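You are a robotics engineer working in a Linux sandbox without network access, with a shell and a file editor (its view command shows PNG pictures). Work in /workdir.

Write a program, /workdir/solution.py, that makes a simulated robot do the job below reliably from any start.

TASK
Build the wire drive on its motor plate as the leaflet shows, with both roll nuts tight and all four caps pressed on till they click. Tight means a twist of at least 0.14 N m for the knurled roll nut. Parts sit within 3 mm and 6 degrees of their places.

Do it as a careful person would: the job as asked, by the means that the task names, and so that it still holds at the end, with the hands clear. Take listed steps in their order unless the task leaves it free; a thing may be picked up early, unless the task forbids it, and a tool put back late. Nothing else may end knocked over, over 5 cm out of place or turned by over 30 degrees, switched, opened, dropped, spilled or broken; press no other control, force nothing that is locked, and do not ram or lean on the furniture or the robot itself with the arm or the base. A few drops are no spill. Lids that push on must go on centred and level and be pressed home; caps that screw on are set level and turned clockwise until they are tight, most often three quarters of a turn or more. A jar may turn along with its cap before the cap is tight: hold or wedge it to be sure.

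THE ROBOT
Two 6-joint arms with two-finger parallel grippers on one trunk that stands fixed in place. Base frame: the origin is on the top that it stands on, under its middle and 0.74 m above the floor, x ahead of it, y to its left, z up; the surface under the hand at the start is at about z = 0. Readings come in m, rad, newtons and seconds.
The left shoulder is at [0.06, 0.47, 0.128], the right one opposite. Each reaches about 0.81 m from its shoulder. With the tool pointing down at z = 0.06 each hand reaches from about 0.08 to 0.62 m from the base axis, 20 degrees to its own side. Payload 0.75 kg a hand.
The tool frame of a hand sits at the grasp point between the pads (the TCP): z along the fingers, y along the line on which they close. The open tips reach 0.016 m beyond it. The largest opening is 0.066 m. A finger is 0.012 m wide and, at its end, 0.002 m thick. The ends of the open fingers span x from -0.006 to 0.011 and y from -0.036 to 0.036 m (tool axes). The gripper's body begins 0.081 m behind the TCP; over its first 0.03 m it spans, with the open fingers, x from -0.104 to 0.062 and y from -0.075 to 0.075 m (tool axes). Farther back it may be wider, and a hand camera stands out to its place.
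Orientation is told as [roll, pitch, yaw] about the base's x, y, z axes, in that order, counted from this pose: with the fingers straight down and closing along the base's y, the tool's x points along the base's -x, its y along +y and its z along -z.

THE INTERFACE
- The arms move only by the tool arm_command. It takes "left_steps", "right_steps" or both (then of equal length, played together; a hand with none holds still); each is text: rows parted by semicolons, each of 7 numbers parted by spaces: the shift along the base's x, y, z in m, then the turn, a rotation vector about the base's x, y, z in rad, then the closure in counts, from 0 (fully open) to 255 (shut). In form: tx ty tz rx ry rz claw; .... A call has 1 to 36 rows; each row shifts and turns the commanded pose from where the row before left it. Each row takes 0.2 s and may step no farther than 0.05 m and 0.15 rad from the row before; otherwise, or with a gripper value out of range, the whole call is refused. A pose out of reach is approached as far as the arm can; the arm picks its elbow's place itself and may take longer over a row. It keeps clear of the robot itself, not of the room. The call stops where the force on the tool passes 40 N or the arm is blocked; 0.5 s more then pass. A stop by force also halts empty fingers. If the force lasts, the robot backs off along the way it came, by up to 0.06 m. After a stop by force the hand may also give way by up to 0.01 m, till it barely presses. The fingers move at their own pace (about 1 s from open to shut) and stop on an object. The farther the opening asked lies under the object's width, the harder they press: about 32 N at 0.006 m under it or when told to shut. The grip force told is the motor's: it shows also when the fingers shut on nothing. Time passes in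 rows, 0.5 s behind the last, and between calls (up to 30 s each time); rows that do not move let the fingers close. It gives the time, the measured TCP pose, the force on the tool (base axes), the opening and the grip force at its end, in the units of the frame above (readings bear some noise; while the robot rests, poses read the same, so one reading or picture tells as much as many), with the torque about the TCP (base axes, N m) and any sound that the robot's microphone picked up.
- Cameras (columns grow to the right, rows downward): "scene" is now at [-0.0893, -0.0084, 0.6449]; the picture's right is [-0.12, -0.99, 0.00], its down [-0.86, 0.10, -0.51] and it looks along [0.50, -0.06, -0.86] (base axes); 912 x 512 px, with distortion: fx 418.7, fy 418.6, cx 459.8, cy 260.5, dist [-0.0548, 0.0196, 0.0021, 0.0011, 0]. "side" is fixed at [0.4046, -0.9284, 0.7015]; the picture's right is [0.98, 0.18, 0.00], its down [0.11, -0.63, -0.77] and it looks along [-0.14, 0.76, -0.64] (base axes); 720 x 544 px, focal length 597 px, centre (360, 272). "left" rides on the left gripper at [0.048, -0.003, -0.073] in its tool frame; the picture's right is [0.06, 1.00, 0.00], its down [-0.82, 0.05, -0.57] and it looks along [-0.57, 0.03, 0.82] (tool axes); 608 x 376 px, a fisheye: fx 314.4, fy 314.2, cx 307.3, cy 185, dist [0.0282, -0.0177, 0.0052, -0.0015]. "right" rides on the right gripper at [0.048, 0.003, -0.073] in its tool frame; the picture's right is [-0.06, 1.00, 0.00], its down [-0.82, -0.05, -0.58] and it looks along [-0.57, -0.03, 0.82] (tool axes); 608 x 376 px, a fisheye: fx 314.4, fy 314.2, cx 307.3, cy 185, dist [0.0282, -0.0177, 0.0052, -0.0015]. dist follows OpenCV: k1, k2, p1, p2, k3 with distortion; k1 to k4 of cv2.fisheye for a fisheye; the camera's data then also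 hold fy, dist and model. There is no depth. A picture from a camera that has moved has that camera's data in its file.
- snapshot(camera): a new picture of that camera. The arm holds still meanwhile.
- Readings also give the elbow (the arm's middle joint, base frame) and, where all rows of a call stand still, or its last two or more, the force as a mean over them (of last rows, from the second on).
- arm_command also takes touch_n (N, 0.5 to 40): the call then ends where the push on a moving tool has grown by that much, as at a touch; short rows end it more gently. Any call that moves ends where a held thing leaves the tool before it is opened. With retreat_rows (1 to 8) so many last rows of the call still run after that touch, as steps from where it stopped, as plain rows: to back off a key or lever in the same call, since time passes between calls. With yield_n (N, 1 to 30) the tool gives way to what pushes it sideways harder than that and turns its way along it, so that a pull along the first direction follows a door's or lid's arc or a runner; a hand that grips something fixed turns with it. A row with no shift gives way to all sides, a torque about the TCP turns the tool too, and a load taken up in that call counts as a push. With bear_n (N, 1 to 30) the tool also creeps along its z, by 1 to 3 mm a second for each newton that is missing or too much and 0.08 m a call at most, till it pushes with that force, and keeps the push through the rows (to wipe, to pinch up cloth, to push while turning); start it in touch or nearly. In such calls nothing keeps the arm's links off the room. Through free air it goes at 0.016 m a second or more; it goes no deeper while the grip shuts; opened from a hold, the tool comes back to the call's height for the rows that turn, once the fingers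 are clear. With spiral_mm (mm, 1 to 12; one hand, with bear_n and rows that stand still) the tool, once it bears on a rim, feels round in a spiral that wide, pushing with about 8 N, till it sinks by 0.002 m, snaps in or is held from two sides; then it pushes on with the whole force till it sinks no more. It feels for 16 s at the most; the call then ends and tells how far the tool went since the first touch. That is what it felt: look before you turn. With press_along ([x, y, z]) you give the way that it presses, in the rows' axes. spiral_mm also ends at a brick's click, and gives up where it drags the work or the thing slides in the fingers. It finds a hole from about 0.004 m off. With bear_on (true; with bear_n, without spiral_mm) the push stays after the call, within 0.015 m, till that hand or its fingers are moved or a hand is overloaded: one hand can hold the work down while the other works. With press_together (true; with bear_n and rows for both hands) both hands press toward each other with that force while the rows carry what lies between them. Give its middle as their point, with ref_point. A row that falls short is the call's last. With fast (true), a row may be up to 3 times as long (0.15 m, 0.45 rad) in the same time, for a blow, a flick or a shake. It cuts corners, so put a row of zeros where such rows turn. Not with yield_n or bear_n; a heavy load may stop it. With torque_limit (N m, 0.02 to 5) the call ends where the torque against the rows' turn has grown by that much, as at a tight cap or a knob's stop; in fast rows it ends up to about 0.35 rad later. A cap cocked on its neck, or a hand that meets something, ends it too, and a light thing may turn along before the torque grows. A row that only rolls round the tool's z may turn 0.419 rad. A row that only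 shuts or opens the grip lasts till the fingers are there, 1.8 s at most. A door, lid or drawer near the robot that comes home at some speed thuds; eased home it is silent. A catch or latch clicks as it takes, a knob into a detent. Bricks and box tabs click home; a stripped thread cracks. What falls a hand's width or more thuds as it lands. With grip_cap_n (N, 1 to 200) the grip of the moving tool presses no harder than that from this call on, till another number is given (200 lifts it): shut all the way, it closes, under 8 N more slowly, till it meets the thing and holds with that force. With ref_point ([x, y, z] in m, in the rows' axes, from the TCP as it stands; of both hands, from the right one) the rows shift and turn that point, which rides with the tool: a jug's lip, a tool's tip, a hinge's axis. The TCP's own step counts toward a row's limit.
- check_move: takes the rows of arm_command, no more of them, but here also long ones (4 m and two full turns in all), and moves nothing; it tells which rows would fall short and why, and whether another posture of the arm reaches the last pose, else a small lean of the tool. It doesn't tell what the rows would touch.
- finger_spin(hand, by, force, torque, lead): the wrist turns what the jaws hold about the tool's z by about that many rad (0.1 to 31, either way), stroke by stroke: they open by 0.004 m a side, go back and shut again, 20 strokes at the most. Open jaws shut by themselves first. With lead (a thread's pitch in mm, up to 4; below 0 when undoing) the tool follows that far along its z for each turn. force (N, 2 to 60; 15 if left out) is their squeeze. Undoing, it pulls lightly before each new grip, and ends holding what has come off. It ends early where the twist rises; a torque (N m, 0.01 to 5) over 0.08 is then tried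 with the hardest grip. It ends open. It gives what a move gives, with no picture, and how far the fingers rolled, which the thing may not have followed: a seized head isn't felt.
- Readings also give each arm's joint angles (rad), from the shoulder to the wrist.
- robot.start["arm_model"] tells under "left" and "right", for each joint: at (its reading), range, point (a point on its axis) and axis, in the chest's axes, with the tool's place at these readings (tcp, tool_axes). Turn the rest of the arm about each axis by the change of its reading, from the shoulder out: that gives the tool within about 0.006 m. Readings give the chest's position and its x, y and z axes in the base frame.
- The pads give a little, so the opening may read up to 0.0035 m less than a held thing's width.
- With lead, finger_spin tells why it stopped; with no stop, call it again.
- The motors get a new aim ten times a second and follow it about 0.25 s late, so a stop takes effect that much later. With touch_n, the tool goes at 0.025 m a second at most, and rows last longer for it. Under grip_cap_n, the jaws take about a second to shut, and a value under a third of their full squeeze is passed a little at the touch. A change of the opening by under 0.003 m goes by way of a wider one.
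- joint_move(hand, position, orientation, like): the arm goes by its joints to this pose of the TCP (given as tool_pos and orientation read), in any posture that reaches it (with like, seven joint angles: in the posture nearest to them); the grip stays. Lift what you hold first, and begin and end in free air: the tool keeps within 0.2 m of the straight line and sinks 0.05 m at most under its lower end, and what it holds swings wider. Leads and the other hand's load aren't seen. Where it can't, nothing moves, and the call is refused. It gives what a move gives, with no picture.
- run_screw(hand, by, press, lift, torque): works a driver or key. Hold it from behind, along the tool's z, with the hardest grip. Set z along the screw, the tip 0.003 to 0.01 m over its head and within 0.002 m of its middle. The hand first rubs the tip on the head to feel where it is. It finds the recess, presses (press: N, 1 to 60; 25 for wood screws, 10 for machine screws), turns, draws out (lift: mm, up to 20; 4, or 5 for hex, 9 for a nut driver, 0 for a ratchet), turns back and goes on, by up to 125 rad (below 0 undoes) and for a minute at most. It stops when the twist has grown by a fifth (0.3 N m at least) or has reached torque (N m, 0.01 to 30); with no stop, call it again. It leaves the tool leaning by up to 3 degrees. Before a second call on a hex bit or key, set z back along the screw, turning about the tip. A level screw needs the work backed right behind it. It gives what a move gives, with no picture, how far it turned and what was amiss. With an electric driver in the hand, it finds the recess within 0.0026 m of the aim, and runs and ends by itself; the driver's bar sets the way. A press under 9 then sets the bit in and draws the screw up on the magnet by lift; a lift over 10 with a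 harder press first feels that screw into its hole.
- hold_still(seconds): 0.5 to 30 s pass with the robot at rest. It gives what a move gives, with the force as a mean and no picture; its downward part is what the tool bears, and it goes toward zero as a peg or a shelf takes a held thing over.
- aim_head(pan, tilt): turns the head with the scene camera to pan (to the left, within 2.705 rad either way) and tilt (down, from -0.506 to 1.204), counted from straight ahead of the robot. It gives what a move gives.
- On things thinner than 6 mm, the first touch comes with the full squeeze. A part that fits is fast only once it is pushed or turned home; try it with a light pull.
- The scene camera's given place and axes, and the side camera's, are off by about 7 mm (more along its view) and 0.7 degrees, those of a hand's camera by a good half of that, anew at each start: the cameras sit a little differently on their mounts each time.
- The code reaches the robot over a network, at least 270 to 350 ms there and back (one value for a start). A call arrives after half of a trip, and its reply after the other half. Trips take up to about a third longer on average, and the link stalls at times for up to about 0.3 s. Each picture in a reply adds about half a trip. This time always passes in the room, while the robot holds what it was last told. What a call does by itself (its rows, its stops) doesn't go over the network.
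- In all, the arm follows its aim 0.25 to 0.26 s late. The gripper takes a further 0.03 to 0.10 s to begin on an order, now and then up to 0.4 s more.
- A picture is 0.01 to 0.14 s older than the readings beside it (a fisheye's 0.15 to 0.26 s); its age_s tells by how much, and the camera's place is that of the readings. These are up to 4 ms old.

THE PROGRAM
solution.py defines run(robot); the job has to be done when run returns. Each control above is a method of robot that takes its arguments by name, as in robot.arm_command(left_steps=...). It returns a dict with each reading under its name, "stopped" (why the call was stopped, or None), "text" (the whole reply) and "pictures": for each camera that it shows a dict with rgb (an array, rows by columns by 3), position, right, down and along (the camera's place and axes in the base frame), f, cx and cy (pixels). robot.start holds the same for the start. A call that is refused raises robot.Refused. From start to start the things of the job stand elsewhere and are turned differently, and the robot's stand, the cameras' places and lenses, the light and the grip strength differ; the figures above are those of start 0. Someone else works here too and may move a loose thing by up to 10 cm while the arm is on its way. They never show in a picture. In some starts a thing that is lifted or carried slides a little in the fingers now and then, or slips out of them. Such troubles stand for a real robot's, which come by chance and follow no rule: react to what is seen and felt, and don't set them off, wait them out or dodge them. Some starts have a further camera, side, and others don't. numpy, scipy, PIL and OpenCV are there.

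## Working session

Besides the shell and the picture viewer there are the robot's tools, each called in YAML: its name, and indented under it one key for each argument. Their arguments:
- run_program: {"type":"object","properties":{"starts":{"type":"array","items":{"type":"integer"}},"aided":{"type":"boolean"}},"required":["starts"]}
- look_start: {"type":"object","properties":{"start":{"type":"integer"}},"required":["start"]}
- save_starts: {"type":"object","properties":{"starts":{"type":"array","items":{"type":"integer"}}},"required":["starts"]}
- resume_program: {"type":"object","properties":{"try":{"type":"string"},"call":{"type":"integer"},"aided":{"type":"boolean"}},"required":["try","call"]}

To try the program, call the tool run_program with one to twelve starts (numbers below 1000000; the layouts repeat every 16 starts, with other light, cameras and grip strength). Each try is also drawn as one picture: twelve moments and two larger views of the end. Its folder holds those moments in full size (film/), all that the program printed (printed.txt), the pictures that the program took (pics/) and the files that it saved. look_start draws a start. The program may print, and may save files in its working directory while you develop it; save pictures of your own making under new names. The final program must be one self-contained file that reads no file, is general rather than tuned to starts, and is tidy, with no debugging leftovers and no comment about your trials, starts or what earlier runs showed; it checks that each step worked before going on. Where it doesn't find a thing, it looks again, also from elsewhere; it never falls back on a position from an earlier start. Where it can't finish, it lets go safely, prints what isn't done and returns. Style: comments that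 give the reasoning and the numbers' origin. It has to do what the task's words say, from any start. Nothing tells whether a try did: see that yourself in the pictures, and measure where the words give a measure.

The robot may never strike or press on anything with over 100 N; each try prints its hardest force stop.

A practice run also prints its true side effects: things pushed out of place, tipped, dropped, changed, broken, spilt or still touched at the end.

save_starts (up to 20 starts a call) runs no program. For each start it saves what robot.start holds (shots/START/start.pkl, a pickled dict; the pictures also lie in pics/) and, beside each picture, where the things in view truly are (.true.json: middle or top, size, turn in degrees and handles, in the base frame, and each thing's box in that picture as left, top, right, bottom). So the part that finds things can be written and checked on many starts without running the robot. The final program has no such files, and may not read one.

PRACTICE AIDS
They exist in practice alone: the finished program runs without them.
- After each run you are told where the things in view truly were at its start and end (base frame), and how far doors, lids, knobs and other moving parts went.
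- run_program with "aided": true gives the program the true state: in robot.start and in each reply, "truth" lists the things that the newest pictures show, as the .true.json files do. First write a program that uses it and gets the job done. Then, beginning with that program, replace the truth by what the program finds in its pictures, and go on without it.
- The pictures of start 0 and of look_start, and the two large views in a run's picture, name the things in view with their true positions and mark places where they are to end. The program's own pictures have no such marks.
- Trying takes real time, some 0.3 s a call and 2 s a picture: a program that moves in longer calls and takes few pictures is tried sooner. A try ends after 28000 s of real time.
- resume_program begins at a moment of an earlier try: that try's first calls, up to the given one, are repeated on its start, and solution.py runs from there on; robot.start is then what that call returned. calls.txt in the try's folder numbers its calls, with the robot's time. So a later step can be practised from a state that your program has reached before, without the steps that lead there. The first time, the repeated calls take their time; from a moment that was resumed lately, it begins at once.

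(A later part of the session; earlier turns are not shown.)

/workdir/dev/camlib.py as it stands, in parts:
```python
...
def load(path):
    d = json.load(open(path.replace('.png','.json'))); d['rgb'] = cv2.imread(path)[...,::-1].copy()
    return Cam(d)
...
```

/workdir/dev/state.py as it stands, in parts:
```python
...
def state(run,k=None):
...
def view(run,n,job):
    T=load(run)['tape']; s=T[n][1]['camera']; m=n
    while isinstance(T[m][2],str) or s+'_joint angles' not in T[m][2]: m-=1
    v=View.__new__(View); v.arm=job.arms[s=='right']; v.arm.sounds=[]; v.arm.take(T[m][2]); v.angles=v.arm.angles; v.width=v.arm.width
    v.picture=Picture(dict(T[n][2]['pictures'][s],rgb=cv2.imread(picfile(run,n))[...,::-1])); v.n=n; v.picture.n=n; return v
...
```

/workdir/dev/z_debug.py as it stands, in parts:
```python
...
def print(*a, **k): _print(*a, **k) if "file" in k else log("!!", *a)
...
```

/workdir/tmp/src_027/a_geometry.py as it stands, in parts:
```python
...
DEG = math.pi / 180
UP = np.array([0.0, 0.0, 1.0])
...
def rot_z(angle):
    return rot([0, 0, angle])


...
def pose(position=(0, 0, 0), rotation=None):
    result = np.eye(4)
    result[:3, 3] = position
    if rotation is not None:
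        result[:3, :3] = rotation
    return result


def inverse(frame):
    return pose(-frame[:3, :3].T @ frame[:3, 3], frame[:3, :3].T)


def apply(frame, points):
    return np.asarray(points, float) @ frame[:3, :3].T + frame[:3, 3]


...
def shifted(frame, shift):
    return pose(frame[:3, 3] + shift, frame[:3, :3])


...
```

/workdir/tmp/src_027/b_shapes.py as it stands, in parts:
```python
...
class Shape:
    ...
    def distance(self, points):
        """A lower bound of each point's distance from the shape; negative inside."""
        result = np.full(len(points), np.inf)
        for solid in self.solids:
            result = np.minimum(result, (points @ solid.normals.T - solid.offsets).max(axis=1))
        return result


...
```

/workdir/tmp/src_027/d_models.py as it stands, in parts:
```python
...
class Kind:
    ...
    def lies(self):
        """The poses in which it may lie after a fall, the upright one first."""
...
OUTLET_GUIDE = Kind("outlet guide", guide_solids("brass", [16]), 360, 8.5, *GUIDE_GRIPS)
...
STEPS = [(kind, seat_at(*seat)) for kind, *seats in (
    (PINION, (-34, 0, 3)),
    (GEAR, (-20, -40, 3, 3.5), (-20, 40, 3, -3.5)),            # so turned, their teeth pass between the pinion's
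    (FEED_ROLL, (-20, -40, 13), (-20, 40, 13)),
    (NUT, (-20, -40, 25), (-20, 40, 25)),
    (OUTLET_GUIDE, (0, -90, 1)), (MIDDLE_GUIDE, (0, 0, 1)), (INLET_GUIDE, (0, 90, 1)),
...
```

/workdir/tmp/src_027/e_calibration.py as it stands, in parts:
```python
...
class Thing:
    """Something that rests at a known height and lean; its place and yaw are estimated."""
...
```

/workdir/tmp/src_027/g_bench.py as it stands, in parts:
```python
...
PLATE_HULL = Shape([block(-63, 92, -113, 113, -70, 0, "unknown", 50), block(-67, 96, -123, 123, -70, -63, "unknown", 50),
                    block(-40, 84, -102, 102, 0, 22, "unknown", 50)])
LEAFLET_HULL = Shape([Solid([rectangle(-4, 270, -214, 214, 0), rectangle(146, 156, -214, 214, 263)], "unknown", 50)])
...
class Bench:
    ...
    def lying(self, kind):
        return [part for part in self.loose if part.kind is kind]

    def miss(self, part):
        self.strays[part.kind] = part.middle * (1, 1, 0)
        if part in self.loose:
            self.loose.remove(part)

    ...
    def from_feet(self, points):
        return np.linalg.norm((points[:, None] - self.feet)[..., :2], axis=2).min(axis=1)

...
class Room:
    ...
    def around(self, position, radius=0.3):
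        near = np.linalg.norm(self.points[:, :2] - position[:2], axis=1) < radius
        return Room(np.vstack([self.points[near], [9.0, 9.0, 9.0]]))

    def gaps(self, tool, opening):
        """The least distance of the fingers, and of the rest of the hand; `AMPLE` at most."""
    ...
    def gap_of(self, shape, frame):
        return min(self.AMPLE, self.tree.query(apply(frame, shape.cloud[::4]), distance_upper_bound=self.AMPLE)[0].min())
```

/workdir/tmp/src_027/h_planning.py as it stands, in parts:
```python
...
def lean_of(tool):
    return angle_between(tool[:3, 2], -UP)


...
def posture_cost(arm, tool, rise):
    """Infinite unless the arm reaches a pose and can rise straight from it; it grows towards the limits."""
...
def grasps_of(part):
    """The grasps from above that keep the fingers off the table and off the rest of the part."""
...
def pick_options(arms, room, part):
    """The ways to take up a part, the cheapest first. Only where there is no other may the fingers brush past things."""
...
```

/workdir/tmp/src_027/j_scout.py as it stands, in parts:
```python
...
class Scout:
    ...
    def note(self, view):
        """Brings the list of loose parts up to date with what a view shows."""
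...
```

```bash
cd /workdir; cat src/d_models.py src/g_bench.py; ls runs/027_start135 | head -40; cd dev; python3 mon.py 027_start135 824 830 833 836 2>&1 | tail -3
```

```text
from c_edges import *


# ----------------------------------------------------------------------------------------------
# The kit, the hand and the surroundings. All sizes are in mm, measured by fitting these very
# shapes to hand-camera pictures. The plate's frame has its origin in the middle guide's socket
# on the top face, with x towards the leaflet.
# ----------------------------------------------------------------------------------------------

PLATE_HEIGHT = 69 * MM


def plate_shape():
    def outline(z):
        angles = np.array([0, 26, 64, 90]) * DEG
        centres = ((82.1, 102.5), (-52.75, 102.5), (-52.75, -102.5), (82.1, -102.5))
        return [(x + 9.2 * math.cos(a + k * math.pi / 2), y + 9.2 * math.sin(a + k * math.pi / 2), z)
                for k, (x, y) in enumerate(centres) for a in angles]

    def cheeks(x, y, yaw, half, inner, outer, height):
        """Two walls that face each other, each with its lead-in."""
        wall = Solid([rectangle(-half, half, inner, outer, 0), rectangle(-half, half, inner, outer, height - 2.35),
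                      rectangle(-half, half, outer - 0.1, outer, height)], "black")
        return [wall.moved((x, y, 0), rot_z((yaw + turn) * DEG)) for turn in (0, 180)]

    solids = [Solid([outline(-6), outline(0)], "plate", 3.0), block(-66.1, 95.2, -122.2, 122.2, -70.5, -64.6, "base", 4.0),
              disc(9.25, 0, 3.1, "plate", -34), turned([(5.66, 0), (5.66, 19.7)], "plate", -34, corners=4),
              turned([(5.66, 19.7), (3.54, 22.2)], "steel", -34, corners=4)]
    for y in (-90, 0, 90):
        solids += cheeks(0, y, 0, 9.35, 9.5, 12.34, 8.4) + cheeks(0, y, 90, 9.5, 6.3, 9.35, 8.4)
    for side in (1, -1):
        solids += cheeks(25.9, 69 * side, 90, 3.6, 6.0, 9.7, 10.7)
        solids.append(block(19.9, 31.9, 69 * side - 3.6, 69 * side + 3.6, 0, 1.0, "black"))
        for x in (46.4, 77.4):
            solids += cheeks(x, 84 * side, 0, 3.5, 8.65, 12.2, 19.8)
            solids.append(block(x - 3.5, x + 3.5, 84 * side - 8.65, 84 * side + 8.65, 0, 8.9, "black"))
        solids += [disc(3.15, 0, 1.2, "steel", -50.8, 100.7 * side), disc(8.4, 0, 3.1, "plate", 19, 40 * side),
                   disc(11.2, 0, 3.1, "plate", -20, 40 * side), disc(4.9, 0, 26, "plate", -20, 40 * side),
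                   turned([(3.9, 26), (1.9, 30.3)], "steel", -20, 40 * side),
                   disc(9.5, 0, 3.1, "plate", 60, 20 * side), disc(3.9, 0, 28.9, "plate", 60, 20 * side),
                   turned([(3.9, 28.9), (2.05, 31.4)], "steel", 60, 20 * side)]
    return Shape(solids)


def teeth(count, root, tip, root_half, tip_half, height, material):
    tooth = Solid([[(root - 0.5, -root_half, z), (tip, -tip_half, z), (tip, tip_half, z), (root - 0.5, root_half, z)]
                   for z in (0, height)], material, 2.0)
    return [tooth.moved(rotation=rot_z(2 * math.pi * k / count)) for k in range(count)]


def bore(radius, top=None, corners=ROUND):
    """A bore's dark mouths, as plugs that stand a hair proud of the underside and, if it goes through, of the top."""
    plugs = [(-0.03, 1.2)] + ([(top - 1.2, top + 0.03)] if top else [])
    return [turned([(radius, low), (radius, high)], "hole", corners=corners) for low, high in plugs]


def guide_solids(material, noses):
    return [block(-5.75, 5.75, -8.75, 8.75, 0, 30, material)] + [
        turned([(3.9, 8.75), (1.7, 8.75 + abs(length))], material).moved((0, 0, 18), rot_x(-math.copysign(90, length) * DEG))
        for length in noses]


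def pressure_arm_solids(material, side):
    """The origin is the pivot. `side` is 1 for the arm on the left and -1 for its mirror image."""
    return [disc(8.8, 0, 21, material), *bore(4.3, 21),
            block(0, 45.6, -6.3, 6.3, 0, 8.6, material).moved(rotation=rot_z(math.atan2(20 * side, -41))),
            disc(9.3, 0, 9.3, material, -41, 20 * side),
            turned([(4.95, 9.3), (4.95, 25.8), (3.55, 28.5)], "steel", -41, 20 * side),
            block(-38.8, -29, 20 * side, 64 * side, 0, 8.6, material),
            block(-38.7, -29.1, 58 * side, 69.8 * side, 0, 20, material)]


def tensioner_solids():
    return [solid.moved((0, 0, 11), rot_y(90 * DEG)) for solid in (
        turned([(11.9, 16.85), (11.9, 33)], "red", corners=8), disc(8.1, -23.7, 16.85, "steel"),
        turned([(11.9, -27.8), (11.9, -23.7)], "steel", corners=8), disc(3.9, -33, -27.8, "steel"))]


class Grip:
    """Where a part can be pinched: over (x, 0), with the fingertips down to the height `floor`.

    `yaw` is that of the hand, in degrees (0 closes along the part's y; None for any), `width` what lies between.
    """

    def __init__(self, width, floor, yaw=None, x=0.0, fitting=True):
        self.width, self.point = width * MM, np.array([x, 0, floor]) * MM
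        self.yaws = np.arange(0, 360, 15) * DEG if yaw is None else np.array([yaw, yaw + 180]) * DEG
        self.wide = np.clip(width + 14, 36, 66) * MM           # the fingers come down so wide, with the part in view
        self.loose = self.width + 7 * MM       # and open no wider than this where room is short
        self.fitting = fitting                 # firm enough to fit the part, not just to move it


class Kind:
    """A kind of part. Its frame is under its bore or middle, turned as the plate's when it is fitted.

    `period` is the turn in degrees after which it looks the same (0: round), and `lead` how far above its seat
    it first meets its pin or socket. It fits as well after it has rolled about its x by `roll` degrees.
    """

    def __init__(self, name, solids, period, lead, *grips, roll=360):
        self.name, self.shape, self.grips = name, Shape(solids), grips
        self.period, self.lead, self.rolls = period * DEG, lead * MM, np.arange(0, 360, roll) * DEG
        self.size = 0.7 * self.shape.radius    # how far its edges typically lie from its middle
        self.alone = [(self.shape, np.eye(4))]

    def resting(self, turn):
        """Its pose when it is turned so, touches the table and has its middle over the origin."""
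        return pose((*-(turn @ self.shape.centre)[:2], -np.min(self.shape.corners @ turn[2])), turn)

    def turned(self, frame, turn):
        """A pose after a turn about the part's middle, in its own axes."""
        return frame @ pose(self.shape.centre, turn) @ pose(-self.shape.centre)

    @cached_property
    def bulk(self):
        """Points that fill it evenly."""
        points = grid(*np.linspace(self.shape.corners.min(axis=0), self.shape.corners.max(axis=0), 25).T)
        return points[self.shape.distance(points) < 0]

    @cached_property
    def levers(self):
        """Its corners, counted from its centre of mass."""
        return self.shape.corners - self.bulk.mean(axis=0)

    def toppled(self, ups):
        """Which of its own directions point up in the end, when it is let go on the table with `ups` pointing up."""
        for step in np.linspace(0.05, 0.001, 600):
            lever = self.levers[np.argmin(ups @ self.levers.T, axis=1)]
            ups = unit(ups + step * unit(lever - ups * np.sum(lever * ups, axis=1, keepdims=True)))
        return ups

    @cached_property
    def lies(self):
        """The poses in which it may lie after a fall, the upright one first."""
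        ups = self.toppled(unit(np.random.default_rng(0).normal(size=(400, 3))))
        bearings = np.arctan2(ups[:, 1], ups[:, 0]) * (self.period > 3)
        turns = np.array([rot_y(-tilt) @ rot_z(-bearing) for tilt, bearing in zip(angle_between(ups, UP), bearings)])
        lies = [self.resting(np.eye(3))]
        for turn in turns:
            likely = np.mean(angle_between(turn[2], turns[:, 2]) < 3 * DEG) > 0.02
            rolled_over = len(self.rolls) > 1 and np.min(self.levers @ turn[2]) > np.min(self.levers @ UP) - 2 * MM
            if likely and not rolled_over and min(angle_between(turn[2], lie[2, :3]) for lie in lies) > 8 * DEG:
                lies.append(self.resting(turn))
        return lies


PLATE = plate_shape()
PINION = Kind("motor pinion", [disc(13.9, 0, 8.4, "black"), disc(8.3, 8.4, 23.5, "black")] + bore(5.8, 23.5, corners=4)
              + teeth(16, 13.9, 17.9, 1.63, 0.25, 8.4, "black"), 90, 19.5, Grip(16.6, 11), Grip(35.4, 1, fitting=False))
GEAR = Kind("drive gear", [disc(23.8, 0, 9.6, "steel"), disc(10, 9.6, 21.2, "steel")] + bore(5.35, 21.2)
            + teeth(26, 23.8, 27.8, 0.8, 0.4, 9.6, "steel"), 360 / 26, 27.5, Grip(20, 12), Grip(55.4, 1, fitting=False))
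FEED_ROLL = Kind("feed roll", [disc(19.7, 0, 12, "steel"), disc(18.4, 10, 12.02, "red"), disc(11.9, 10, 12.04, "steel"),
                               disc(10.3, 10, 12.06, "hole")], 0, 12, Grip(40, 2), roll=180)
NUT = Kind("roll nut", [turned([(10, 3.8), (13.3, 6.4), (13.3, 14.1), (12.6, 15.1)], "knurl"), disc(9.5, 0, 3.8, "knurl")]
           + bore(3.9), 0, 7, Grip(26, 4.5))
GUIDE_GRIPS = Grip(12, 16, 90), Grip(18, 23, 0, fitting=False)
OUTLET_GUIDE = Kind("outlet guide", guide_solids("brass", [16]), 360, 8.5, *GUIDE_GRIPS)
MIDDLE_GUIDE = Kind("middle guide", guide_solids("blue", [7, -7]), 180, 8.5, *GUIDE_GRIPS)
INLET_GUIDE = Kind("inlet guide", guide_solids("white", [-16]), 360, 8.5, *GUIDE_GRIPS)
YELLOW_ARM = Kind("yellow pressure arm", pressure_arm_solids("yellow", -1), 360, 28.5, Grip(17.6, 10.5))
ORANGE_ARM = Kind("orange pressure arm", pressure_arm_solids("orange", 1), 360, 28.5, Grip(17.6, 10.5))
PIVOT_CAP = Kind("pivot cap", [turned([(8.5, 0), (8.5, 10.7), (6.5, 13)], "white")] + bore(4.3), 0, 8, Grip(17, 2))
PRESSURE_ROLL = Kind("pressure roll", [disc(17.85, 0, 12, "steel"), disc(14.8, 9, 12.02, "base"),
                                       disc(9, 9, 12.04, "steel"), disc(5.6, 9, 12.06, "hole")], 0, 20, Grip(36, 2),
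                     roll=180)
ROLL_CAP = Kind("roll cap", [turned([(9.9, 0), (9.9, 11), (7.9, 13.2)], "green")] + bore(5.3), 0, 8, Grip(20, 2))
TENSIONER = Kind("spring tensioner", tensioner_solids(), 360, 11, Grip(16.2, 5, 0, x=-3),
                 *(Grip(width, 7, 0, x, fitting=False) for width, x in ((16.2, -13), (16.2, 7), (23, 25))), roll=15)
CAPS = PIVOT_CAP, ROLL_CAP


def seat_at(x, y, z, yaw=0.0):
    return pose(np.array([x, y, z]) * MM, rot_z(yaw * DEG))


# The leaflet's steps 2 to 11, each part with its seat on the plate.
STEPS = [(kind, seat_at(*seat)) for kind, *seats in (
    (PINION, (-34, 0, 3)),
    (GEAR, (-20, -40, 3, 3.5), (-20, 40, 3, -3.5)),            # so turned, their teeth pass between the pinion's
    (FEED_ROLL, (-20, -40, 13), (-20, 40, 13)),
    (NUT, (-20, -40, 25), (-20, 40, 25)),
    (OUTLET_GUIDE, (0, -90, 1)), (MIDDLE_GUIDE, (0, 0, 1)), (INLET_GUIDE, (0, 90, 1)),
    (YELLOW_ARM, (60, -20, 3)), (ORANGE_ARM, (60, 20, 3)),
    (PIVOT_CAP, (60, -20, 25), (60, 20, 25)),
    (PRESSURE_ROLL, (19, -40, 13), (19, 40, 13)),
    (ROLL_CAP, (19, -40, 25), (19, 40, 25)),
    (TENSIONER, (65, -84, 6), (65, 84, 6)),
) for seat in seats]
KINDS = list(dict.fromkeys(kind for kind, _ in STEPS))

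# One finger in the tool's axes, with its pad at y = 0: the wedge whose edges are fitted, and its rounder root.
FINGER = Shape([Solid([rectangle(-19.3, 18.3, 5.0, 24.6, -35), rectangle(-1.26, 8.69, 0, 1.7, 14.8)], "finger", 1.2)])
FINGER_ROOT = Shape([Solid([rectangle(-28, 31, 3, 25, -62), rectangle(-28, 31, 3, 25, -42),
                            rectangle(-22, 23, 3, 23, -32)], "unknown", 50)])
# What needs room, after the robot's description: a finger, and the rail, wrist, bracket and camera.
FINGER_HULL = Shape([Solid([rectangle(-28, 31, 0, 28, -81), rectangle(-28, 31, 0, 28, -42),
                            rectangle(-3, 10, 0, 2, 16)], "unknown", 50)])
HAND = Shape([block(-22, 28, -75, 75, -112, -81, "unknown", 50), block(-40, 35, -40, 40, -235, -105, "unknown", 50),
              block(-104, -30, -28, 28, -160, -90, "unknown", 50), block(25, 66, -14, 14, -100, -68, "unknown", 50)])
FINGERTIP = np.array([3.0, 0, 16.0]) * MM      # the middle of the fingers' ends
FINGERTIP_HALF = 5 * MM

# The leaflet is a card that leans away from the plate; its frame is in the middle of its foot.
LEAFLET_LEAN = rot_y(30 * DEG)
LEAFLET = Shape([block(0, 4, -210, 210, 0, 300, "white", 6.0).moved(rotation=LEAFLET_LEAN)])


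def finger_poses(width):
    return [pose((0, width / 2, 0)), pose((0, -width / 2, 0), np.diag([1.0, -1.0, 1.0]))]
from f_arm import *


# ----------------------------------------------------------------------------------------------
# What is where, and the room that the hand has
# ----------------------------------------------------------------------------------------------

# The robot's own parts on the table: the head's post, which leans backwards, and an arm's turret and sole.
POST = Shape([disc(50, 0, 25, "unknown"), disc(38, 0, 75, "unknown"),
              Solid([turned([(24, 0), (24, 1)], "unknown", x).rings[0] / MM + (0, 0, z) for x, z in ((0, 0), (-75, 400))],
                    "unknown", 12)])
TURRET = Shape([disc(72, 0, 80, "unknown"), disc(82, 80, 250, "unknown"), block(-195, -60, -50, 50, 0, 80, "unknown", 8)])
SOLE = Shape([turned([(110, 0), (110, 8)], "black", corners=8)])
PLATE_HULL = Shape([block(-63, 92, -113, 113, -70, 0, "unknown", 50), block(-67, 96, -123, 123, -70, -63, "unknown", 50),
                    block(-40, 84, -102, 102, 0, 22, "unknown", 50)])
LEAFLET_HULL = Shape([Solid([rectangle(-4, 270, -214, 214, 0), rectangle(146, 156, -214, 214, 263)], "unknown", 50)])

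# The plate is bolted near the middle of a table of 0.8 x 1.4 m, with a wall behind (plate's frame, from head pictures).
TABLE_MIDDLE, TABLE_HALF, WALL = np.array([0.02, 0.0]), np.array([0.4, 0.7]), 0.45


class Bench:
    """The plate, the parts that are fitted on it (kind, seat) and those that lie about."""

    def __init__(self, arms):
        self.plate = self.leaflet = None       # the leaflet's pose is kept in the plate's frame
        self.fitted, self.loose = [], []
        self.strays = {}                       # where a part of each kind was last, if one has gone astray
        self.feet = np.array([arm.kinematics.shoulder * (1, 1, 0) for arm in arms])
        self.robot_bodies = [(POST, np.eye(4))] + [(TURRET, pose(foot)) for foot in self.feet]
        self.soles = [(SOLE, pose(foot)) for foot in self.feet]
        # Points on what edges alone don't cover: the card, the plate's top, the stand under it and the wall.
        self.card = grid([0], np.arange(-0.21, 0.211, 0.01), np.arange(0, 0.3, 0.01)) @ LEAFLET_LEAN.T
        self.faces = np.vstack([grid(np.linspace(-0.056, 0.086, 19), np.linspace(-0.106, 0.106, 27), [0]),
                                grid([-0.056, 0.086], np.linspace(-0.106, 0.106, 27), np.arange(-0.06, 0, 0.01)),
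                                grid(np.linspace(-0.056, 0.086, 19), [-0.106, 0.106], np.arange(-0.06, 0, 0.01)),
                                grid([WALL], np.arange(-0.8, 0.8, 0.02), np.arange(-0.06, 0.5, 0.02))])

    def to_fit(self, kind):
        return sum(other is kind for other, _ in STEPS) - sum(other is kind for other, _ in self.fitted)

    def lying(self, kind):
        return [part for part in self.loose if part.kind is kind]

    def miss(self, part):
        self.strays[part.kind] = part.middle * (1, 1, 0)
        if part in self.loose:
            self.loose.remove(part)

    def wanted(self):
        """The parts that are still to be fitted, in each way that they may lie. Only strays can have toppled."""
        return [Thing(kind, lie) for kind in KINDS if self.to_fit(kind)
                for lie in (kind.lies if kind in self.strays else [kind.resting(np.eye(3))])]

    def on_table(self, points, margin):
        return np.all(np.abs(apply(inverse(self.plate.frame), points)[:, :2] - TABLE_MIDDLE) < TABLE_HALF - margin, axis=1)

    def from_feet(self, points):
        return np.linalg.norm((points[:, None] - self.feet)[..., :2], axis=2).min(axis=1)

    def assembly(self):
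        """The plate with what is fitted, in the plate's frame."""
        return [(PLATE, np.eye(4))] + [(kind.shape, seat) for kind, seat in self.fitted]

    def bodies(self, but=None):
        return ([(shape, self.plate.frame @ at) for shape, at in self.assembly() + [(LEAFLET, self.leaflet)]]
                + [(part.kind.shape, part.frame) for part in self.loose if part is not but] + self.robot_bodies + self.soles)

    def screens(self):
        """What always hides a part of the table, in rough shapes."""
        return [(PLATE_HULL, self.plate.frame), (LEAFLET_HULL, self.plate.frame @ self.leaflet)] + self.robot_bodies

    def room(self, but=None):
        faces = apply(self.plate.frame, np.vstack([self.faces, apply(self.leaflet, self.card)]))
        return Room(np.vstack([apply(at, shape.cloud) for shape, at in self.bodies(but)] + [faces]))


class Room:
    """Tells how far the hand stays from a cloud of points on everything that it must not touch."""

    AMPLE = 30 * MM

    def __init__(self, points):
        self.points, self.tree = points, cKDTree(points)

    def around(self, position, radius=0.3):
        near = np.linalg.norm(self.points[:, :2] - position[:2], axis=1) < radius
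        return Room(np.vstack([self.points[near], [9.0, 9.0, 9.0]]))

    def gaps(self, tool, opening):
        """The least distance of the fingers, and of the rest of the hand; `AMPLE` at most."""
        local = (self.points - tool[:3, 3]) @ tool[:3, :3]
        local = local[(local[:, 2] < 0.016 + self.AMPLE) & (np.abs(local[:, 1]) < 0.075 + self.AMPLE)
                      & (np.abs(local[:, 0] + 0.02) < 0.085 + self.AMPLE)]
        hand = HAND.distance(local[local[:, 2] < self.AMPLE - 0.068]).min(initial=self.AMPLE)
        local[:, 1] = np.abs(local[:, 1]) - opening / 2
        return (FINGER_HULL.distance(local).min(initial=self.AMPLE),
                min(hand, apply(tool, HAND.corners)[:, 2].min(), apply(tool, FINGER_HULL.corners[:8])[:, 2].min()))

    def gap_of(self, shape, frame):
        return min(self.AMPLE, self.tree.query(apply(frame, shape.cloud[::4]), distance_upper_bound=self.AMPLE)[0].min())
calls.txt
dbg.pkl
film
film.png
full.txt
pics
printed.txt
solution.py
state-1.pkl
state0.pkl
state1.pkl
state2.pkl
state3.pkl
state4.pkl
state5.pkl
state6.pkl
state7.pkl
    im=cv2.imread(glob.glob('/workdir/runs/%s/pics/%03d_*.png'%(run,int(n)))[0])[y0:y1,x0:x1]; im=cv2.resize(im,None,fx=z,fy=z,interpolation=cv2.INTER_CUBIC if z>1 else cv2.INTER_AREA)
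                  ~~~~~~~~~~~~~~~~~~~~~~~~~~~~~~~~~~~~~~~~~~~~~~~~~~~~~~~~~~^^^
IndexError: list index out of range
```

```bash
cd /workdir/dev; ls ../runs/027_start135/pics | tail -32 | tr '\n' ' '; cat mon.py; sed -n 1,120p ../src/j_scout.py
```

```text
912_right.json 912_right.png 915_right.json 915_right.png 918_right.json 918_right.png 921_right.json 921_right.png 924_right.json 924_right.png 928_right.json 928_right.png 931_right.json 931_right.png 934_right.json 934_right.png 937_right.json 937_right.png 940_right.json 940_right.png 943_right.json 943_right.png 946_right.json 946_right.png 949_right.json 949_right.png 953_right.json 953_right.png 956_right.json 956_right.png 959_right.json 959_right.png "mon.py RUN n... [crop=x0,y0,x1,y1] [z=2] [w=3]: montage of program pictures"
import sys,glob,cv2,numpy as np
o=dict(a.split('=') for a in sys.argv[2:] if '=' in a); x0,y0,x1,y1=map(int,o.get('crop','0,0,608,376').split(',')); z=float(o.get('z',1)); w=int(o.get('w',3))
t=[]
for n in [a for a in sys.argv[2:] if '=' not in a]:
    run=sys.argv[1]
    if ':' in n: s,n=n.split(':'); run=run+'_start'+s
    im=cv2.imread(glob.glob('/workdir/runs/%s/pics/%03d_*.png'%(run,int(n)))[0])[y0:y1,x0:x1]; im=cv2.resize(im,None,fx=z,fy=z,interpolation=cv2.INTER_CUBIC if z>1 else cv2.INTER_AREA)
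    cv2.putText(im,run.split('start')[1]+':'+n,(4,16),0,0.5,(0,255,255),1); t.append(im)
while len(t)%w: t.append(0*t[0])
cv2.imwrite('/workdir/tmp/mon.png',np.vstack([np.hstack(t[i:i+w]) for i in range(0,len(t),w)]))
from i_finding import *


# ----------------------------------------------------------------------------------------------
# Getting about and getting to know the bench
# ----------------------------------------------------------------------------------------------

def level(frame, height):
    return pose((*frame[:2, 3], height), rot_z(yaw_of(frame)))


class Scout:
    """Moves the arms through free air and keeps track of where everything is."""

    def __init__(self, robot):
        self.robot = robot
        self.arms = [Arm(robot, side) for side in ("left", "right")]
        self.calibration = Calibration(self.arms)
        self.bench = Bench(self.arms)
        self.lookouts = self.load = self.placed = None
        self.random = np.random.default_rng(0)                 # so that a second look is from elsewhere
        self.glimpses = []                     # places of blobs that could not be made out

    @staticmethod
    def rest_pose(arm):
        return pose(arm.kinematics.shoulder * (1, 1, 0) + (0.24, 0, 0.24), FINGERS_DOWN)

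    def park(self, arm):
        if abs(arm.angles[0]) > 0.3:
            arm.follow(route(arm, self.bench.room(), self.rest_pose(arm)))

    def travel(self, arm, goal):
        """Goes to a pose in free air, once the other arm is out of the way."""
        self.park(self.arms[arm is self.arms[0]])
        arm.follow(route(arm, self.bench.room(), goal, self.load))

    def head_picture(self, pan, tilt):
        self.robot.aim_head(pan=pan, tilt=tilt)
        return Picture(self.robot.snapshot(camera="scene")["pictures"]["scene"])

    def find_fixtures(self):
        for arm in self.arms:
            # Nothing is known yet, so each hand is first drawn in at its height and only then swung aside.
            rest = arm.angles_for(self.rest_pose(arm))
            drawn_in = np.r_[arm.angles[0], rest[1:5], arm.angles[5]]
            arm.follow(between(arm.angles, drawn_in) + between(drawn_in, rest))
        for pan, tilt in ((0, 0.95), (0.4, 0.95), (-0.4, 0.95), (0, 1.2)):
            picture = self.head_picture(pan, tilt)
            fit = find_plate(picture)
            log("plate", round(fit.score, 2), np.round((picture.told @ fit.frame)[:3, 3], 3))  # dev
            if fit.score > 0.55:
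                self.bench.plate = Thing(None, level(picture.told @ fit.frame, PLATE_HEIGHT))
                self.bench.leaflet = find_leaflet(picture, fit.frame)
                return
        raise Setback("the motor plate is not in sight")

    def sight_fingers(self, view):
        fit = find_fingers(view)
        show("fingers", view, fit)  # dev
        if fit.score > 0.78:
            self.calibration.add(view.arm, view.angles, None, fit, 0.06)

    def sight_plate(self, view, others=()):
        plate = self.bench.plate
        known = sum(arm is view.arm and thing is plate for arm, _, thing, _, _ in self.calibration.sightings)
        others = view.fingers() + list(others)
        if known >= 3:
            expected, prior = view.expect(plate.frame, 0.002, 0.002, 0.002, 0.01, 0.01, 0.01)
            fit = fit_edges(view.picture, self.bench.assembly(), expected, prior, others, search=10)
        else:
            # The wrist may be rolled by several degrees, which no shift of the outline makes up for.
            expected, prior = view.expect(plate.frame, 0.012, 0.012, 0.004, 0.01, 0.01, 0.02)
            fit = Fit(expected)
            for turn in (0, -0.06, 0.06, -0.12, 0.12, -0.18, 0.18):
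                if fit.score < 0.6:
                    rough = fit_edges(view.picture, self.bench.assembly(), expected @ pose(rotation=rot_z(turn)), prior,
                                      others, search=80, widths=(6, 4))
                    fine = fit_edges(view.picture, self.bench.assembly(), rough.frame, prior, others, search=8,
                                     widths=(5, 3, 1.2))
                    fit = max(fit, fine, key=lambda option: option.score)
        show("plate", view, fit, expected)  # dev
        if fit.score > 0.52 and fit.count > 100:
            self.calibration.add(view.arm, view.angles, plate, fit, 0.1)
            return fit.frame
        return None

    def plate_in(self, view, others=()):
        """The plate's pose in a view: as seen, or else as the calibration has it."""
        seen = self.sight_plate(view, others)
        return inverse(view.camera) @ self.bench.plate.frame if seen is None else seen

    def viewpoint(self, arm, target, yaw, lean, distance):
        """A pose from which the hand looks at a point; it leans out further where the arm falls short."""
        outward = target - arm.kinematics.shoulder
        heading = rot_z(math.atan2(outward[1], outward[0]))
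        room = self.bench.room()
        for more in np.r_[0, 10, -10, 20, -20, 30, 40, 50, 60] * DEG:
            turn = heading @ rot_y(lean[0] - more) @ rot_x(lean[1]) @ rot_z(yaw) @ FINGERS_DOWN
            sight_line = apply(arm.mount, unit([0, -0.25, 1]) * distance)      # just past the fingertips
            tool = pose(target - turn @ sight_line, turn)
            if tool[2, 3] > 0.07 and at_ease(arm, room, tool):
                return tool
        return None

    def calibrate(self, arm):
        """Looks at the own fingers and then at the plate from several sides."""
        sightings = 0
        for number, (yaw, pitch, roll) in enumerate(np.array(
                [(0, 0, 0), (-60, 0, 15), (-130, 0, 0), (-20, -25, -15), (60, 5, -15), (130, -10, 10), (20, 20, 0)]) * DEG):
            tool = self.viewpoint(arm, apply(self.bench.plate.frame, (0.015, 0, 0)), yaw, (pitch, roll), 0.215)
            if tool is None:
                continue
            arm.opening = (66, 66, 45, 66, 55, 35, 66)[number] * MM
            self.travel(arm, tool)
            view = View(arm)
            self.sight_fingers(view)
            sightings += self.sight_plate(view) is not None
        log("calibrated", arm.side, sightings, np.round(arm.errors * 1000), np.round(np.sqrt(np.diag(arm.doubt)) * 1000, 1), np.round(self.bench.plate.frame[:3, 3], 4))  # dev
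        if sightings < 3:
            raise Setback("the %s hand's camera doesn't make out the plate" % arm.side)
```

```bash
cd /workdir/dev; sed -n 120,260p ../src/j_scout.py
```

```text
            raise Setback("the %s hand's camera doesn't make out the plate" % arm.side)

    def sight_part(self, view, part, doubt):
        """Fits a part at rest that is thought to lie within about `doubt` of its place."""
        expected, prior = view.expect(part.frame, doubt, doubt, 0.002, 0.01, 0.01, 0.1 if part.period else 0.001)
        reach = int(np.clip(2.5 * doubt * view.picture.focal[0] / np.linalg.norm(expected[:3, 3]), 6, 70))
        others = view.fingers() + view.seen(self.bench.bodies(but=part))

        def best_fit(start, turns, search):
            return max((fit_edges(view.picture, part.kind.alone, start @ pose(rotation=rot(turn * part.frame[2, :3])),
                                  prior, others, search, widths=(4, 2.5, 1.2)) for turn in turns), key=lambda fit: fit.score)

        unsure = doubt > 5 * MM and part.period
        fit = best_fit(expected, np.array([0, -1, 1] if unsure else [0]) * min(0.12, part.period / 3), reach)
        if unsure and part.period == PINION.period:     # only its small square hole tells four of its teeth apart
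            fit = best_fit(fit.frame, np.arange(4) * PINION.period / 4, 6)
        show(part.kind.name, view, fit, expected)  # dev
        if fit.score < 0.4:
            return False
        part.move_to(view.camera @ fit.frame)
        self.calibration.add(view.arm, view.angles, part, fit, part.kind.size)
        return True

    def note(self, view):
        """Brings the list of loose parts up to date with what a view shows."""
        scan, loose = Scan(view, self.bench), self.bench.loose
        covered = {part: scan.under(part) for part in loose}
        for part, (share, blob) in covered.items():
            near = np.linalg.norm(part.middle - scan.camera[:3, 3]) < 0.35
            # A dark part may merge with its shadow and leave no blob, but its edges still show.
            if near and share > 0.8 and not blob and scan.weigh(blob, part)[1].score < 0.4:
                log("gone", part.kind.name, np.round(part.frame[:2, 3], 3))  # dev
                self.bench.miss(part)
        for blob in scan.blobs:
            part, fit = scan.identify(blob, self.bench.wanted())
            known = [old for old in loose
                     if covered.get(old, (0, 0))[1] == blob or np.linalg.norm(old.middle - part.middle) < 0.016]
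            if len(known) > 1 or (known and covered.get(known[0], (0, 0))[0] < 0.6):
                continue
            score = part.score
            if known:
                old = known[0]
                old_score, old_fit = scan.weigh(blob, old)
                if part.is_toppled(old):
                    same = 1.1 * evidence(old.kind, old_fit) > evidence(part.kind, fit)
                else:                          # what a better view has shown counts for a part's being what it was
                    same = old_score + 0.05 + 0.3 * max(old.score - old_score, 0) > score
                if same:
                    part, fit, score = old, old_fit, old_score
                    part.score = max(part.score, score)
                elif old_fit.score > 0.5 and np.linalg.norm(old.middle - part.middle) > 0.03:
                    known = []                 # two parts that overlap in this view
            if score < (0.36 if blob in scan.cut else 0.3):
                if not known:
                    self.glimpses.append(scan.places[blob])
                continue
            if part not in loose:
                log("found", part.kind.name, np.round(part.frame[:2, 3], 3), "%.2f" % score, "cut" * (blob in scan.cut), "TILT %.0f" % (part.tilt / DEG) * int(part.tilt > 0.1), ["%s %.2f" % (old.kind.name, old.score) for old in known])  # dev
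                loose[:] = [other for other in loose if other not in known] + [part]
            if score > 0.45 and np.linalg.norm(fit.frame[:3, 3]) < 0.36:
                self.calibration.add(view.arm, view.angles, part, fit, part.kind.size)

    def look_from(self, arm, tool):
        arm.opening = arm.OPEN
        try:
            self.travel(arm, tool)
        except Setback as setback:
            print("Setback:", setback)
        self.note(View(arm))

    def look_at(self, place, distance):
        """Looks at a place on the table from a side where little is in the way."""
        options = [(arm, self.viewpoint(arm, place, yaw, (0, 0), distance)) for arm in self.arms for yaw in range(-2, 3)]
        options = [(arm, tool) for arm, tool in options if tool is not None]
        if options:
            values = [min(open_around(arm, tool, self.bench, [place])[0][0], 0.03) - 0.03 * tool[2, 2]
                      - 0.03 * np.linalg.norm((tool - arm.tool)[:3, 3]) + self.random.uniform(0, 0.005)
                      for arm, tool in options]
            self.look_from(*options[np.argmax(values)])
            log("glimpse", np.round(place, 3), len(self.bench.loose))  # dev

    def search_plate(self, kind, least_score):
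        """Looks for a part that has fallen on the plate, from four sides at each of three places along it."""
        plate, scans = self.bench.plate, []
        arm = min(self.arms, key=lambda arm: np.linalg.norm(arm.kinematics.shoulder - plate.frame[:3, 3]))
        arm.opening = arm.OPEN
        for yaw, y in grid(np.array([-2.3, -0.8, 0.8, 2.3]) + self.random.uniform(-0.3, 0.3), [-0.07, 0, 0.07]):
            tool = self.viewpoint(arm, apply(plate.frame, (0.015, y, 0.015)), yaw, (0, 0), Sketches.DISTANCE)
            if tool is not None:
                self.travel(arm, tool)
                view = View(arm)
                scans.append(PlateScan(view, self.plate_in(view), self.bench))
        if scans:
            part = find_on_plate(kind, scans, self.bench.assembly())
            log("ON PLATE", kind.name, "%.2f" % part.score, np.round(apply(plate.frame, part.middle), 3), "tilt %.0f" % (part.tilt / DEG), len(scans), [(t['centre'], t['tilt']) for t in DBG['last'] if kind in dict(TRUE.get(t['name'], []))], clock())  # dev
            if part.score > least_score:
                self.bench.loose.append(Thing(kind, plate.frame @ part.frame, part.score))

    def search(self, strays):
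        """Goes through the steps of a search: where parts were last, the whole table, unclear blobs, and the plate."""
        poses, shown = self.lookouts.poses, self.lookouts.shown
        unseen, arm = np.ones(shown.shape[1]), None
        self.glimpses = []
        for kind, place in strays.items():
            yield self.look_at(place, 0.25)
            for glimpse in [glimpse for glimpse in self.glimpses if np.linalg.norm(glimpse - place) < 0.1]:
                yield self.look_at(glimpse, 0.18)
            if PLATE_HULL.distance(apply(inverse(self.bench.plate.frame), [place]))[0] < 0.01:
                yield self.search_plate(kind, 0.5)             # most parts score over that, and mere clutter under 0.3
            unseen += 100 * np.exp(-np.sum(np.square((self.lookouts.patches - place) / 0.09), axis=1))
        while (shown @ unseen).max() > 3:
            efforts = [1 + 3 * (other is not arm) + 0.2 * np.abs(other.kinematics.solve(tool) - other.angles).max()
                       for other, tool in poses]
            best = np.argmax(shown @ unseen / efforts * self.random.uniform(1, 1.2, len(poses)))
            arm, tool = poses[best]
            unseen[shown[best]] = 0
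            yield self.look_from(arm, tool)
            log("survey", arm.side, len(self.bench.loose))  # dev
        visited = []
        for place in self.glimpses[::-1]:
            if all(np.linalg.norm(other - place) > 0.03 for other in visited + [part.middle for part in self.bench.loose]):
                visited.append(place)
                yield self.look_at(place, 0.18)
        for kind in strays:
            yield self.search_plate(kind, 0.3)

    def survey(self, kinds):
        """Searches till all parts of these kinds are known. False if they are not by the end."""
        def done():
            return all(len(self.bench.lying(kind)) >= self.bench.to_fit(kind) for kind in kinds)

        strays = {kind: place for kind, place in self.bench.strays.items() if kind in kinds}
        return done() or any(done() for _ in self.search(strays))
```

```bash
cd /workdir/dev; python3 mon.py 027_start135 912 928 931 934 w=2 && echo ok
```

```text
ok
```

View /workdir/tmp/mon.png

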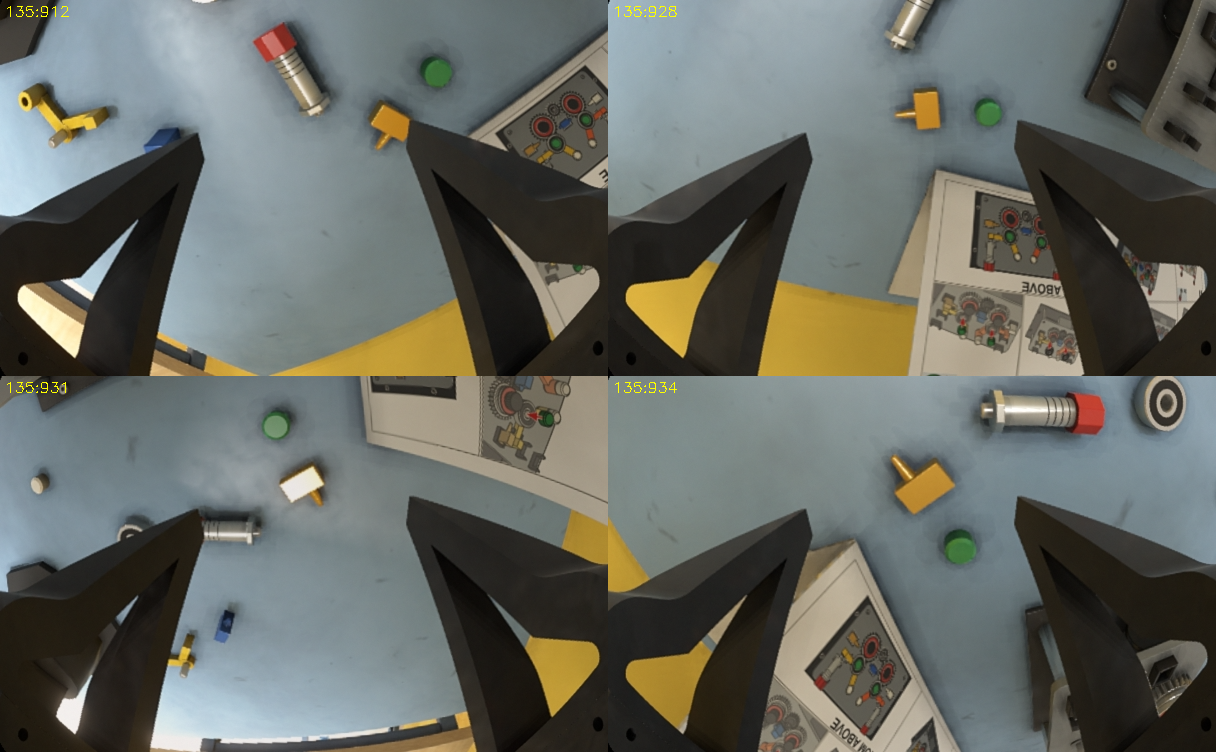

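```bash
cd /workdir/dev; cat > t_g1.py <<'E'
from state import *
run='027_start135'
j=state(run)
T=load(run)['tape']
ns=[i for i,t in enumerate(T) if t[0]=='snapshot' and i>880][:4]
p=j.bench.lying(OUTLET_GUIDE)[0]; j.bench.miss(p)
for n in ns:
    j.note(view(run,n,j))
p=j.bench.lying(OUTLET_GUIDE)[0]; print(np.round(p.frame,3))
room=j.bench.room(but=p).around(p.frame[:3,3])
for g in grasps_of(p):
    tool=p.frame@g.frame
    print(round(g.grip.width*1e3),round(g.lean/DEG),round(lean_of(tool)/DEG),[round(posture_cost(a,tool,0.035),1) for a in j.arms],np.round(np.min([room.gaps(shifted(tool,r*UP),g.grip.loose) for r in (0,.015,.04)],axis=0)*1e3,1), np.round(tool[:3,2],2), np.round(tool[:3,0],2))
print(np.round((j.bench.plate.frame@j.bench.leaflet),3))
pickle.dump(p.frame,open('../tmp/g135.pkl','wb'))
E
python3 t_g1.py
```

```text
[[-0.001  0.348  0.937  0.401]
 [-0.    -0.937  0.348 -0.355]
 [ 1.    -0.     0.001  0.006]
 [ 0.     0.     0.     1.   ]]
18 40 50 [inf, inf] [ -7.6 -36.9] [-0.72 -0.27 -0.64] [ 0.6   0.22 -0.77]
18 50 40 [inf, inf] [  0.5 -26.6] [-0.6  -0.22 -0.77] [ 0.72  0.27 -0.64]
18 60 30 [inf, inf] [  8.8 -10.5] [-0.47 -0.17 -0.87] [ 0.81  0.3  -0.5 ]
18 70 20 [inf, inf] [18.4 -6.4] [-0.32 -0.12 -0.94] [ 0.88  0.33 -0.34]
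18 80 10 [inf, inf] [17.9  5.3] [-0.16 -0.06 -0.98] [ 0.92  0.34 -0.17]
18 90 0 [inf, inf] [17.5 18.3] [ 0.  0. -1.] [0.94 0.35 0.  ]
18 -80 10 [inf, np.float64(0.0)] [ 17.9 -16. ] [-0.16 -0.06 -0.98] [-0.92 -0.34  0.17]
18 -70 20 [inf, np.float64(0.0)] [ 16.4 -26.3] [-0.32 -0.12 -0.94] [-0.88 -0.33  0.34]
18 -60 30 [inf, np.float64(0.0)] [  5.4 -26. ] [-0.47 -0.17 -0.87] [-0.81 -0.3   0.5 ]
18 -50 40 [inf, np.float64(0.0)] [ -0.5 -35.3] [-0.6  -0.22 -0.77] [-0.72 -0.27  0.64]
[[ 1.     0.027 -0.     0.474]
 [-0.027  1.     0.    -0.117]
 [ 0.    -0.     1.     0.003]
 [ 0.     0.     0.     1.   ]]
```

```bash
cd /workdir/dev; grep -n "def fumble" -A42 z_debug.py; cat > t_g2.py <<'E'
from state import *
import time,sys,collections
seed=int(sys.argv[1]); rng=np.random.default_rng(seed)
runs=sorted(r.split('/')[-1] for r in glob.glob('/workdir/runs/027_start*') if not r.endswith('135'))
t0=time.time(); out=[]
while time.time()-t0<70:
    run=runs[rng.integers(len(runs))]; k=int(rng.integers(20)); j=state(run,k); kind,seat=STEPS[k]
    if not j.bench.lying(kind): continue
    old=j.bench.lying(kind)[0]; j.bench.loose.remove(old); room=j.bench.room()
    for _ in range(3):
        for _ in range(50):
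            f=rng.uniform(); at=(old.middle*(1-f)+f*(j.bench.plate.frame@seat)[:3,3]+rng.normal(size=3)*0.04)*(1,1,0)
            li=int(rng.integers(len(kind.lies))); fr=pose(at,rot_z(rng.uniform(0,6.3)))@kind.lies[li]
            loc=apply(inverse(j.bench.plate.frame),[at])
            if room.gap_of(kind.shape,fr)>0.003 and PLATE_HULL.distance(loc+[0,0,0.003])[0]>0 and LEAFLET_HULL.distance(apply(inverse(j.bench.leaflet),loc)+[0,0,0.01])[0]>0 and j.bench.from_feet(at[None])[0]>0.11: break
        p=Thing(kind,fr); o=pick_options(j.arms,room,p)
        out.append((run,k,fr,li,len(o),o[0].cost if o else 99))
pickle.dump(out,open(f'../tmp/g2_{seed}.pkl','wb'))
E
(OMP_NUM_THREADS=1 python3 t_g2.py 1 & OMP_NUM_THREADS=1 python3 t_g2.py 2; wait); cat > t_g3.py <<'E'
from state import *
import collections
o=sum((pickle.load(open(f'../tmp/g2_{s}.pkl','rb')) for s in (1,2)),[])
c=collections.defaultdict(lambda:[0,0])
for run,k,fr,li,n,cost in o:
    kind=STEPS[k][0]; key=(kind.name,round(Thing(kind,fr).tilt/DEG)); c[key][1]+=1; c[key][0]+=n==0
print(len(o),sum(x[4]==0 for x in o)); print({k:v for k,v in sorted(c.items()) if v[0]})
E
python3 t_g3.py
```

```text
77:def fumble(job):
78-    "dev test of the recovery: let the part fall from a leaning hand"
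79-    k = len(job.bench.fitted)
80-    if k not in FUMBLE: return
81-    if FUMBLE[k] == 'plate':
82-        FUMBLE.pop(k); L = job.load; arm = L.arm; rng = np.random.default_rng(k + int(1000 * abs(job.bench.plate.frame[1, 3])))
83-        a = rng.uniform(0, 6.28); seat = shifted(STEPS[k][1], rng.uniform(0.004, 0.025) * np.array([math.cos(a), math.sin(a), 0]) + (L.kind.lead + HOVER) * UP)
84-        for yaw in rng.permutation(np.arange(0, 6.3, 0.26)):
85-            tool = job.tool_for(seat @ pose(rotation=rot_z(yaw)))
86-            if posture_cost(arm, tool, 0.0) < 4 and min(job.bench.room().gaps(tool, arm.OPEN)) > 0.004:
87-                job.travel(arm, tool); arm.set_opening(arm.OPEN); job.robot.hold_still(seconds=1); raise Setback("FUMBLE over plate")
88-        return
89-    lean, height = FUMBLE.pop(k); L = job.load; arm = L.arm; room = job.bench.room()
90-    spots, costs = free_spots(room, 0.05); costs += 30 * np.abs(np.linalg.norm(spots - arm.kinematics.shoulder[:2], axis=1) - 0.38)
91-    for i in np.argsort(costs):
92-        for yaw in np.arange(0, 6.3, 0.26):
93-            tool = pose((*spots[i], height), rot_z(yaw) @ rot(np.array(lean) * DEG) @ FINGERS_DOWN)
94-            if posture_cost(arm, tool, 0.03) < 3 and min(room.gaps(tool, arm.OPEN)) > 0.012:
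95-                job.travel(arm, tool); arm.set_opening(arm.OPEN); job.robot.hold_still(seconds=1); job.load = None; job.bench.miss(Thing(L.kind, L.place)); job.travel(arm, job.rest_pose(arm)); raise Setback("FUMBLE")
96-MISPLACE = {}
97-_insert = Job.insert
98-def misplace(job, seat):
99-    "dev test of the checks: put a part down off its seat"
100-    k = len(job.bench.fitted)
101-    if not MISPLACE.get(k): return _insert(job, seat)
102-    off = shifted(seat, np.array(MISPLACE[k].pop()) * MM); arm = job.load.arm; kind = job.load.kind; log('!! MISPLACE', (off - seat)[:3, 3])
103-    job.travel(arm, shifted(job.tool_for(off), (kind.lead + HOVER) * UP)); job.placed = Placed(arm, seat, job.tool_for(seat), arm.clicks); job.sight_both()
104-    job.line_up(shifted(off, (kind.lead + 6 * MM) * UP), np.zeros(3)); arm.lower(job.tool_for(off), 3.5 * MM)
105-Job.insert = misplace
106-SCATTER = {}
107-def scatter(job, number):
108-    "dev: test pictures of parts that lie on the plate"
109-    plan = [v for s, v in SCATTER.items() if np.allclose(pickle.load(open('/workdir/shots/%d/start.pkl' % s, 'rb'))['left_tool_pos'], job.robot.start['left_tool_pos'], atol=0.002)]
110-    if not plan or plan[0][0] != number: return
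111-    rng = np.random.default_rng(number); P = job.bench.plate
112-    for i, (k, y) in enumerate(zip(plan[0], rng.permutation([-0.065, 0, 0.065]))):
113-        kind = STEPS[k][0]
114-        try:
115-            spot = apply(P.frame, (rng.uniform(-0.03, 0.06), y + rng.uniform(-0.015, 0.015), 0))
116-            def grab():
117-                if job.load: job.empty_hands()
118-                job.survey([kind])
119-                part = min(job.bench.lying(kind), key=lambda p: np.linalg.norm(p.middle - spot))
294 5
{('pressure roll', 90): [1, 12], ('roll cap', 90): [1, 9], ('spring tensioner', 90): [2, 19], ('yellow pressure arm', 166): [1, 4]}
```

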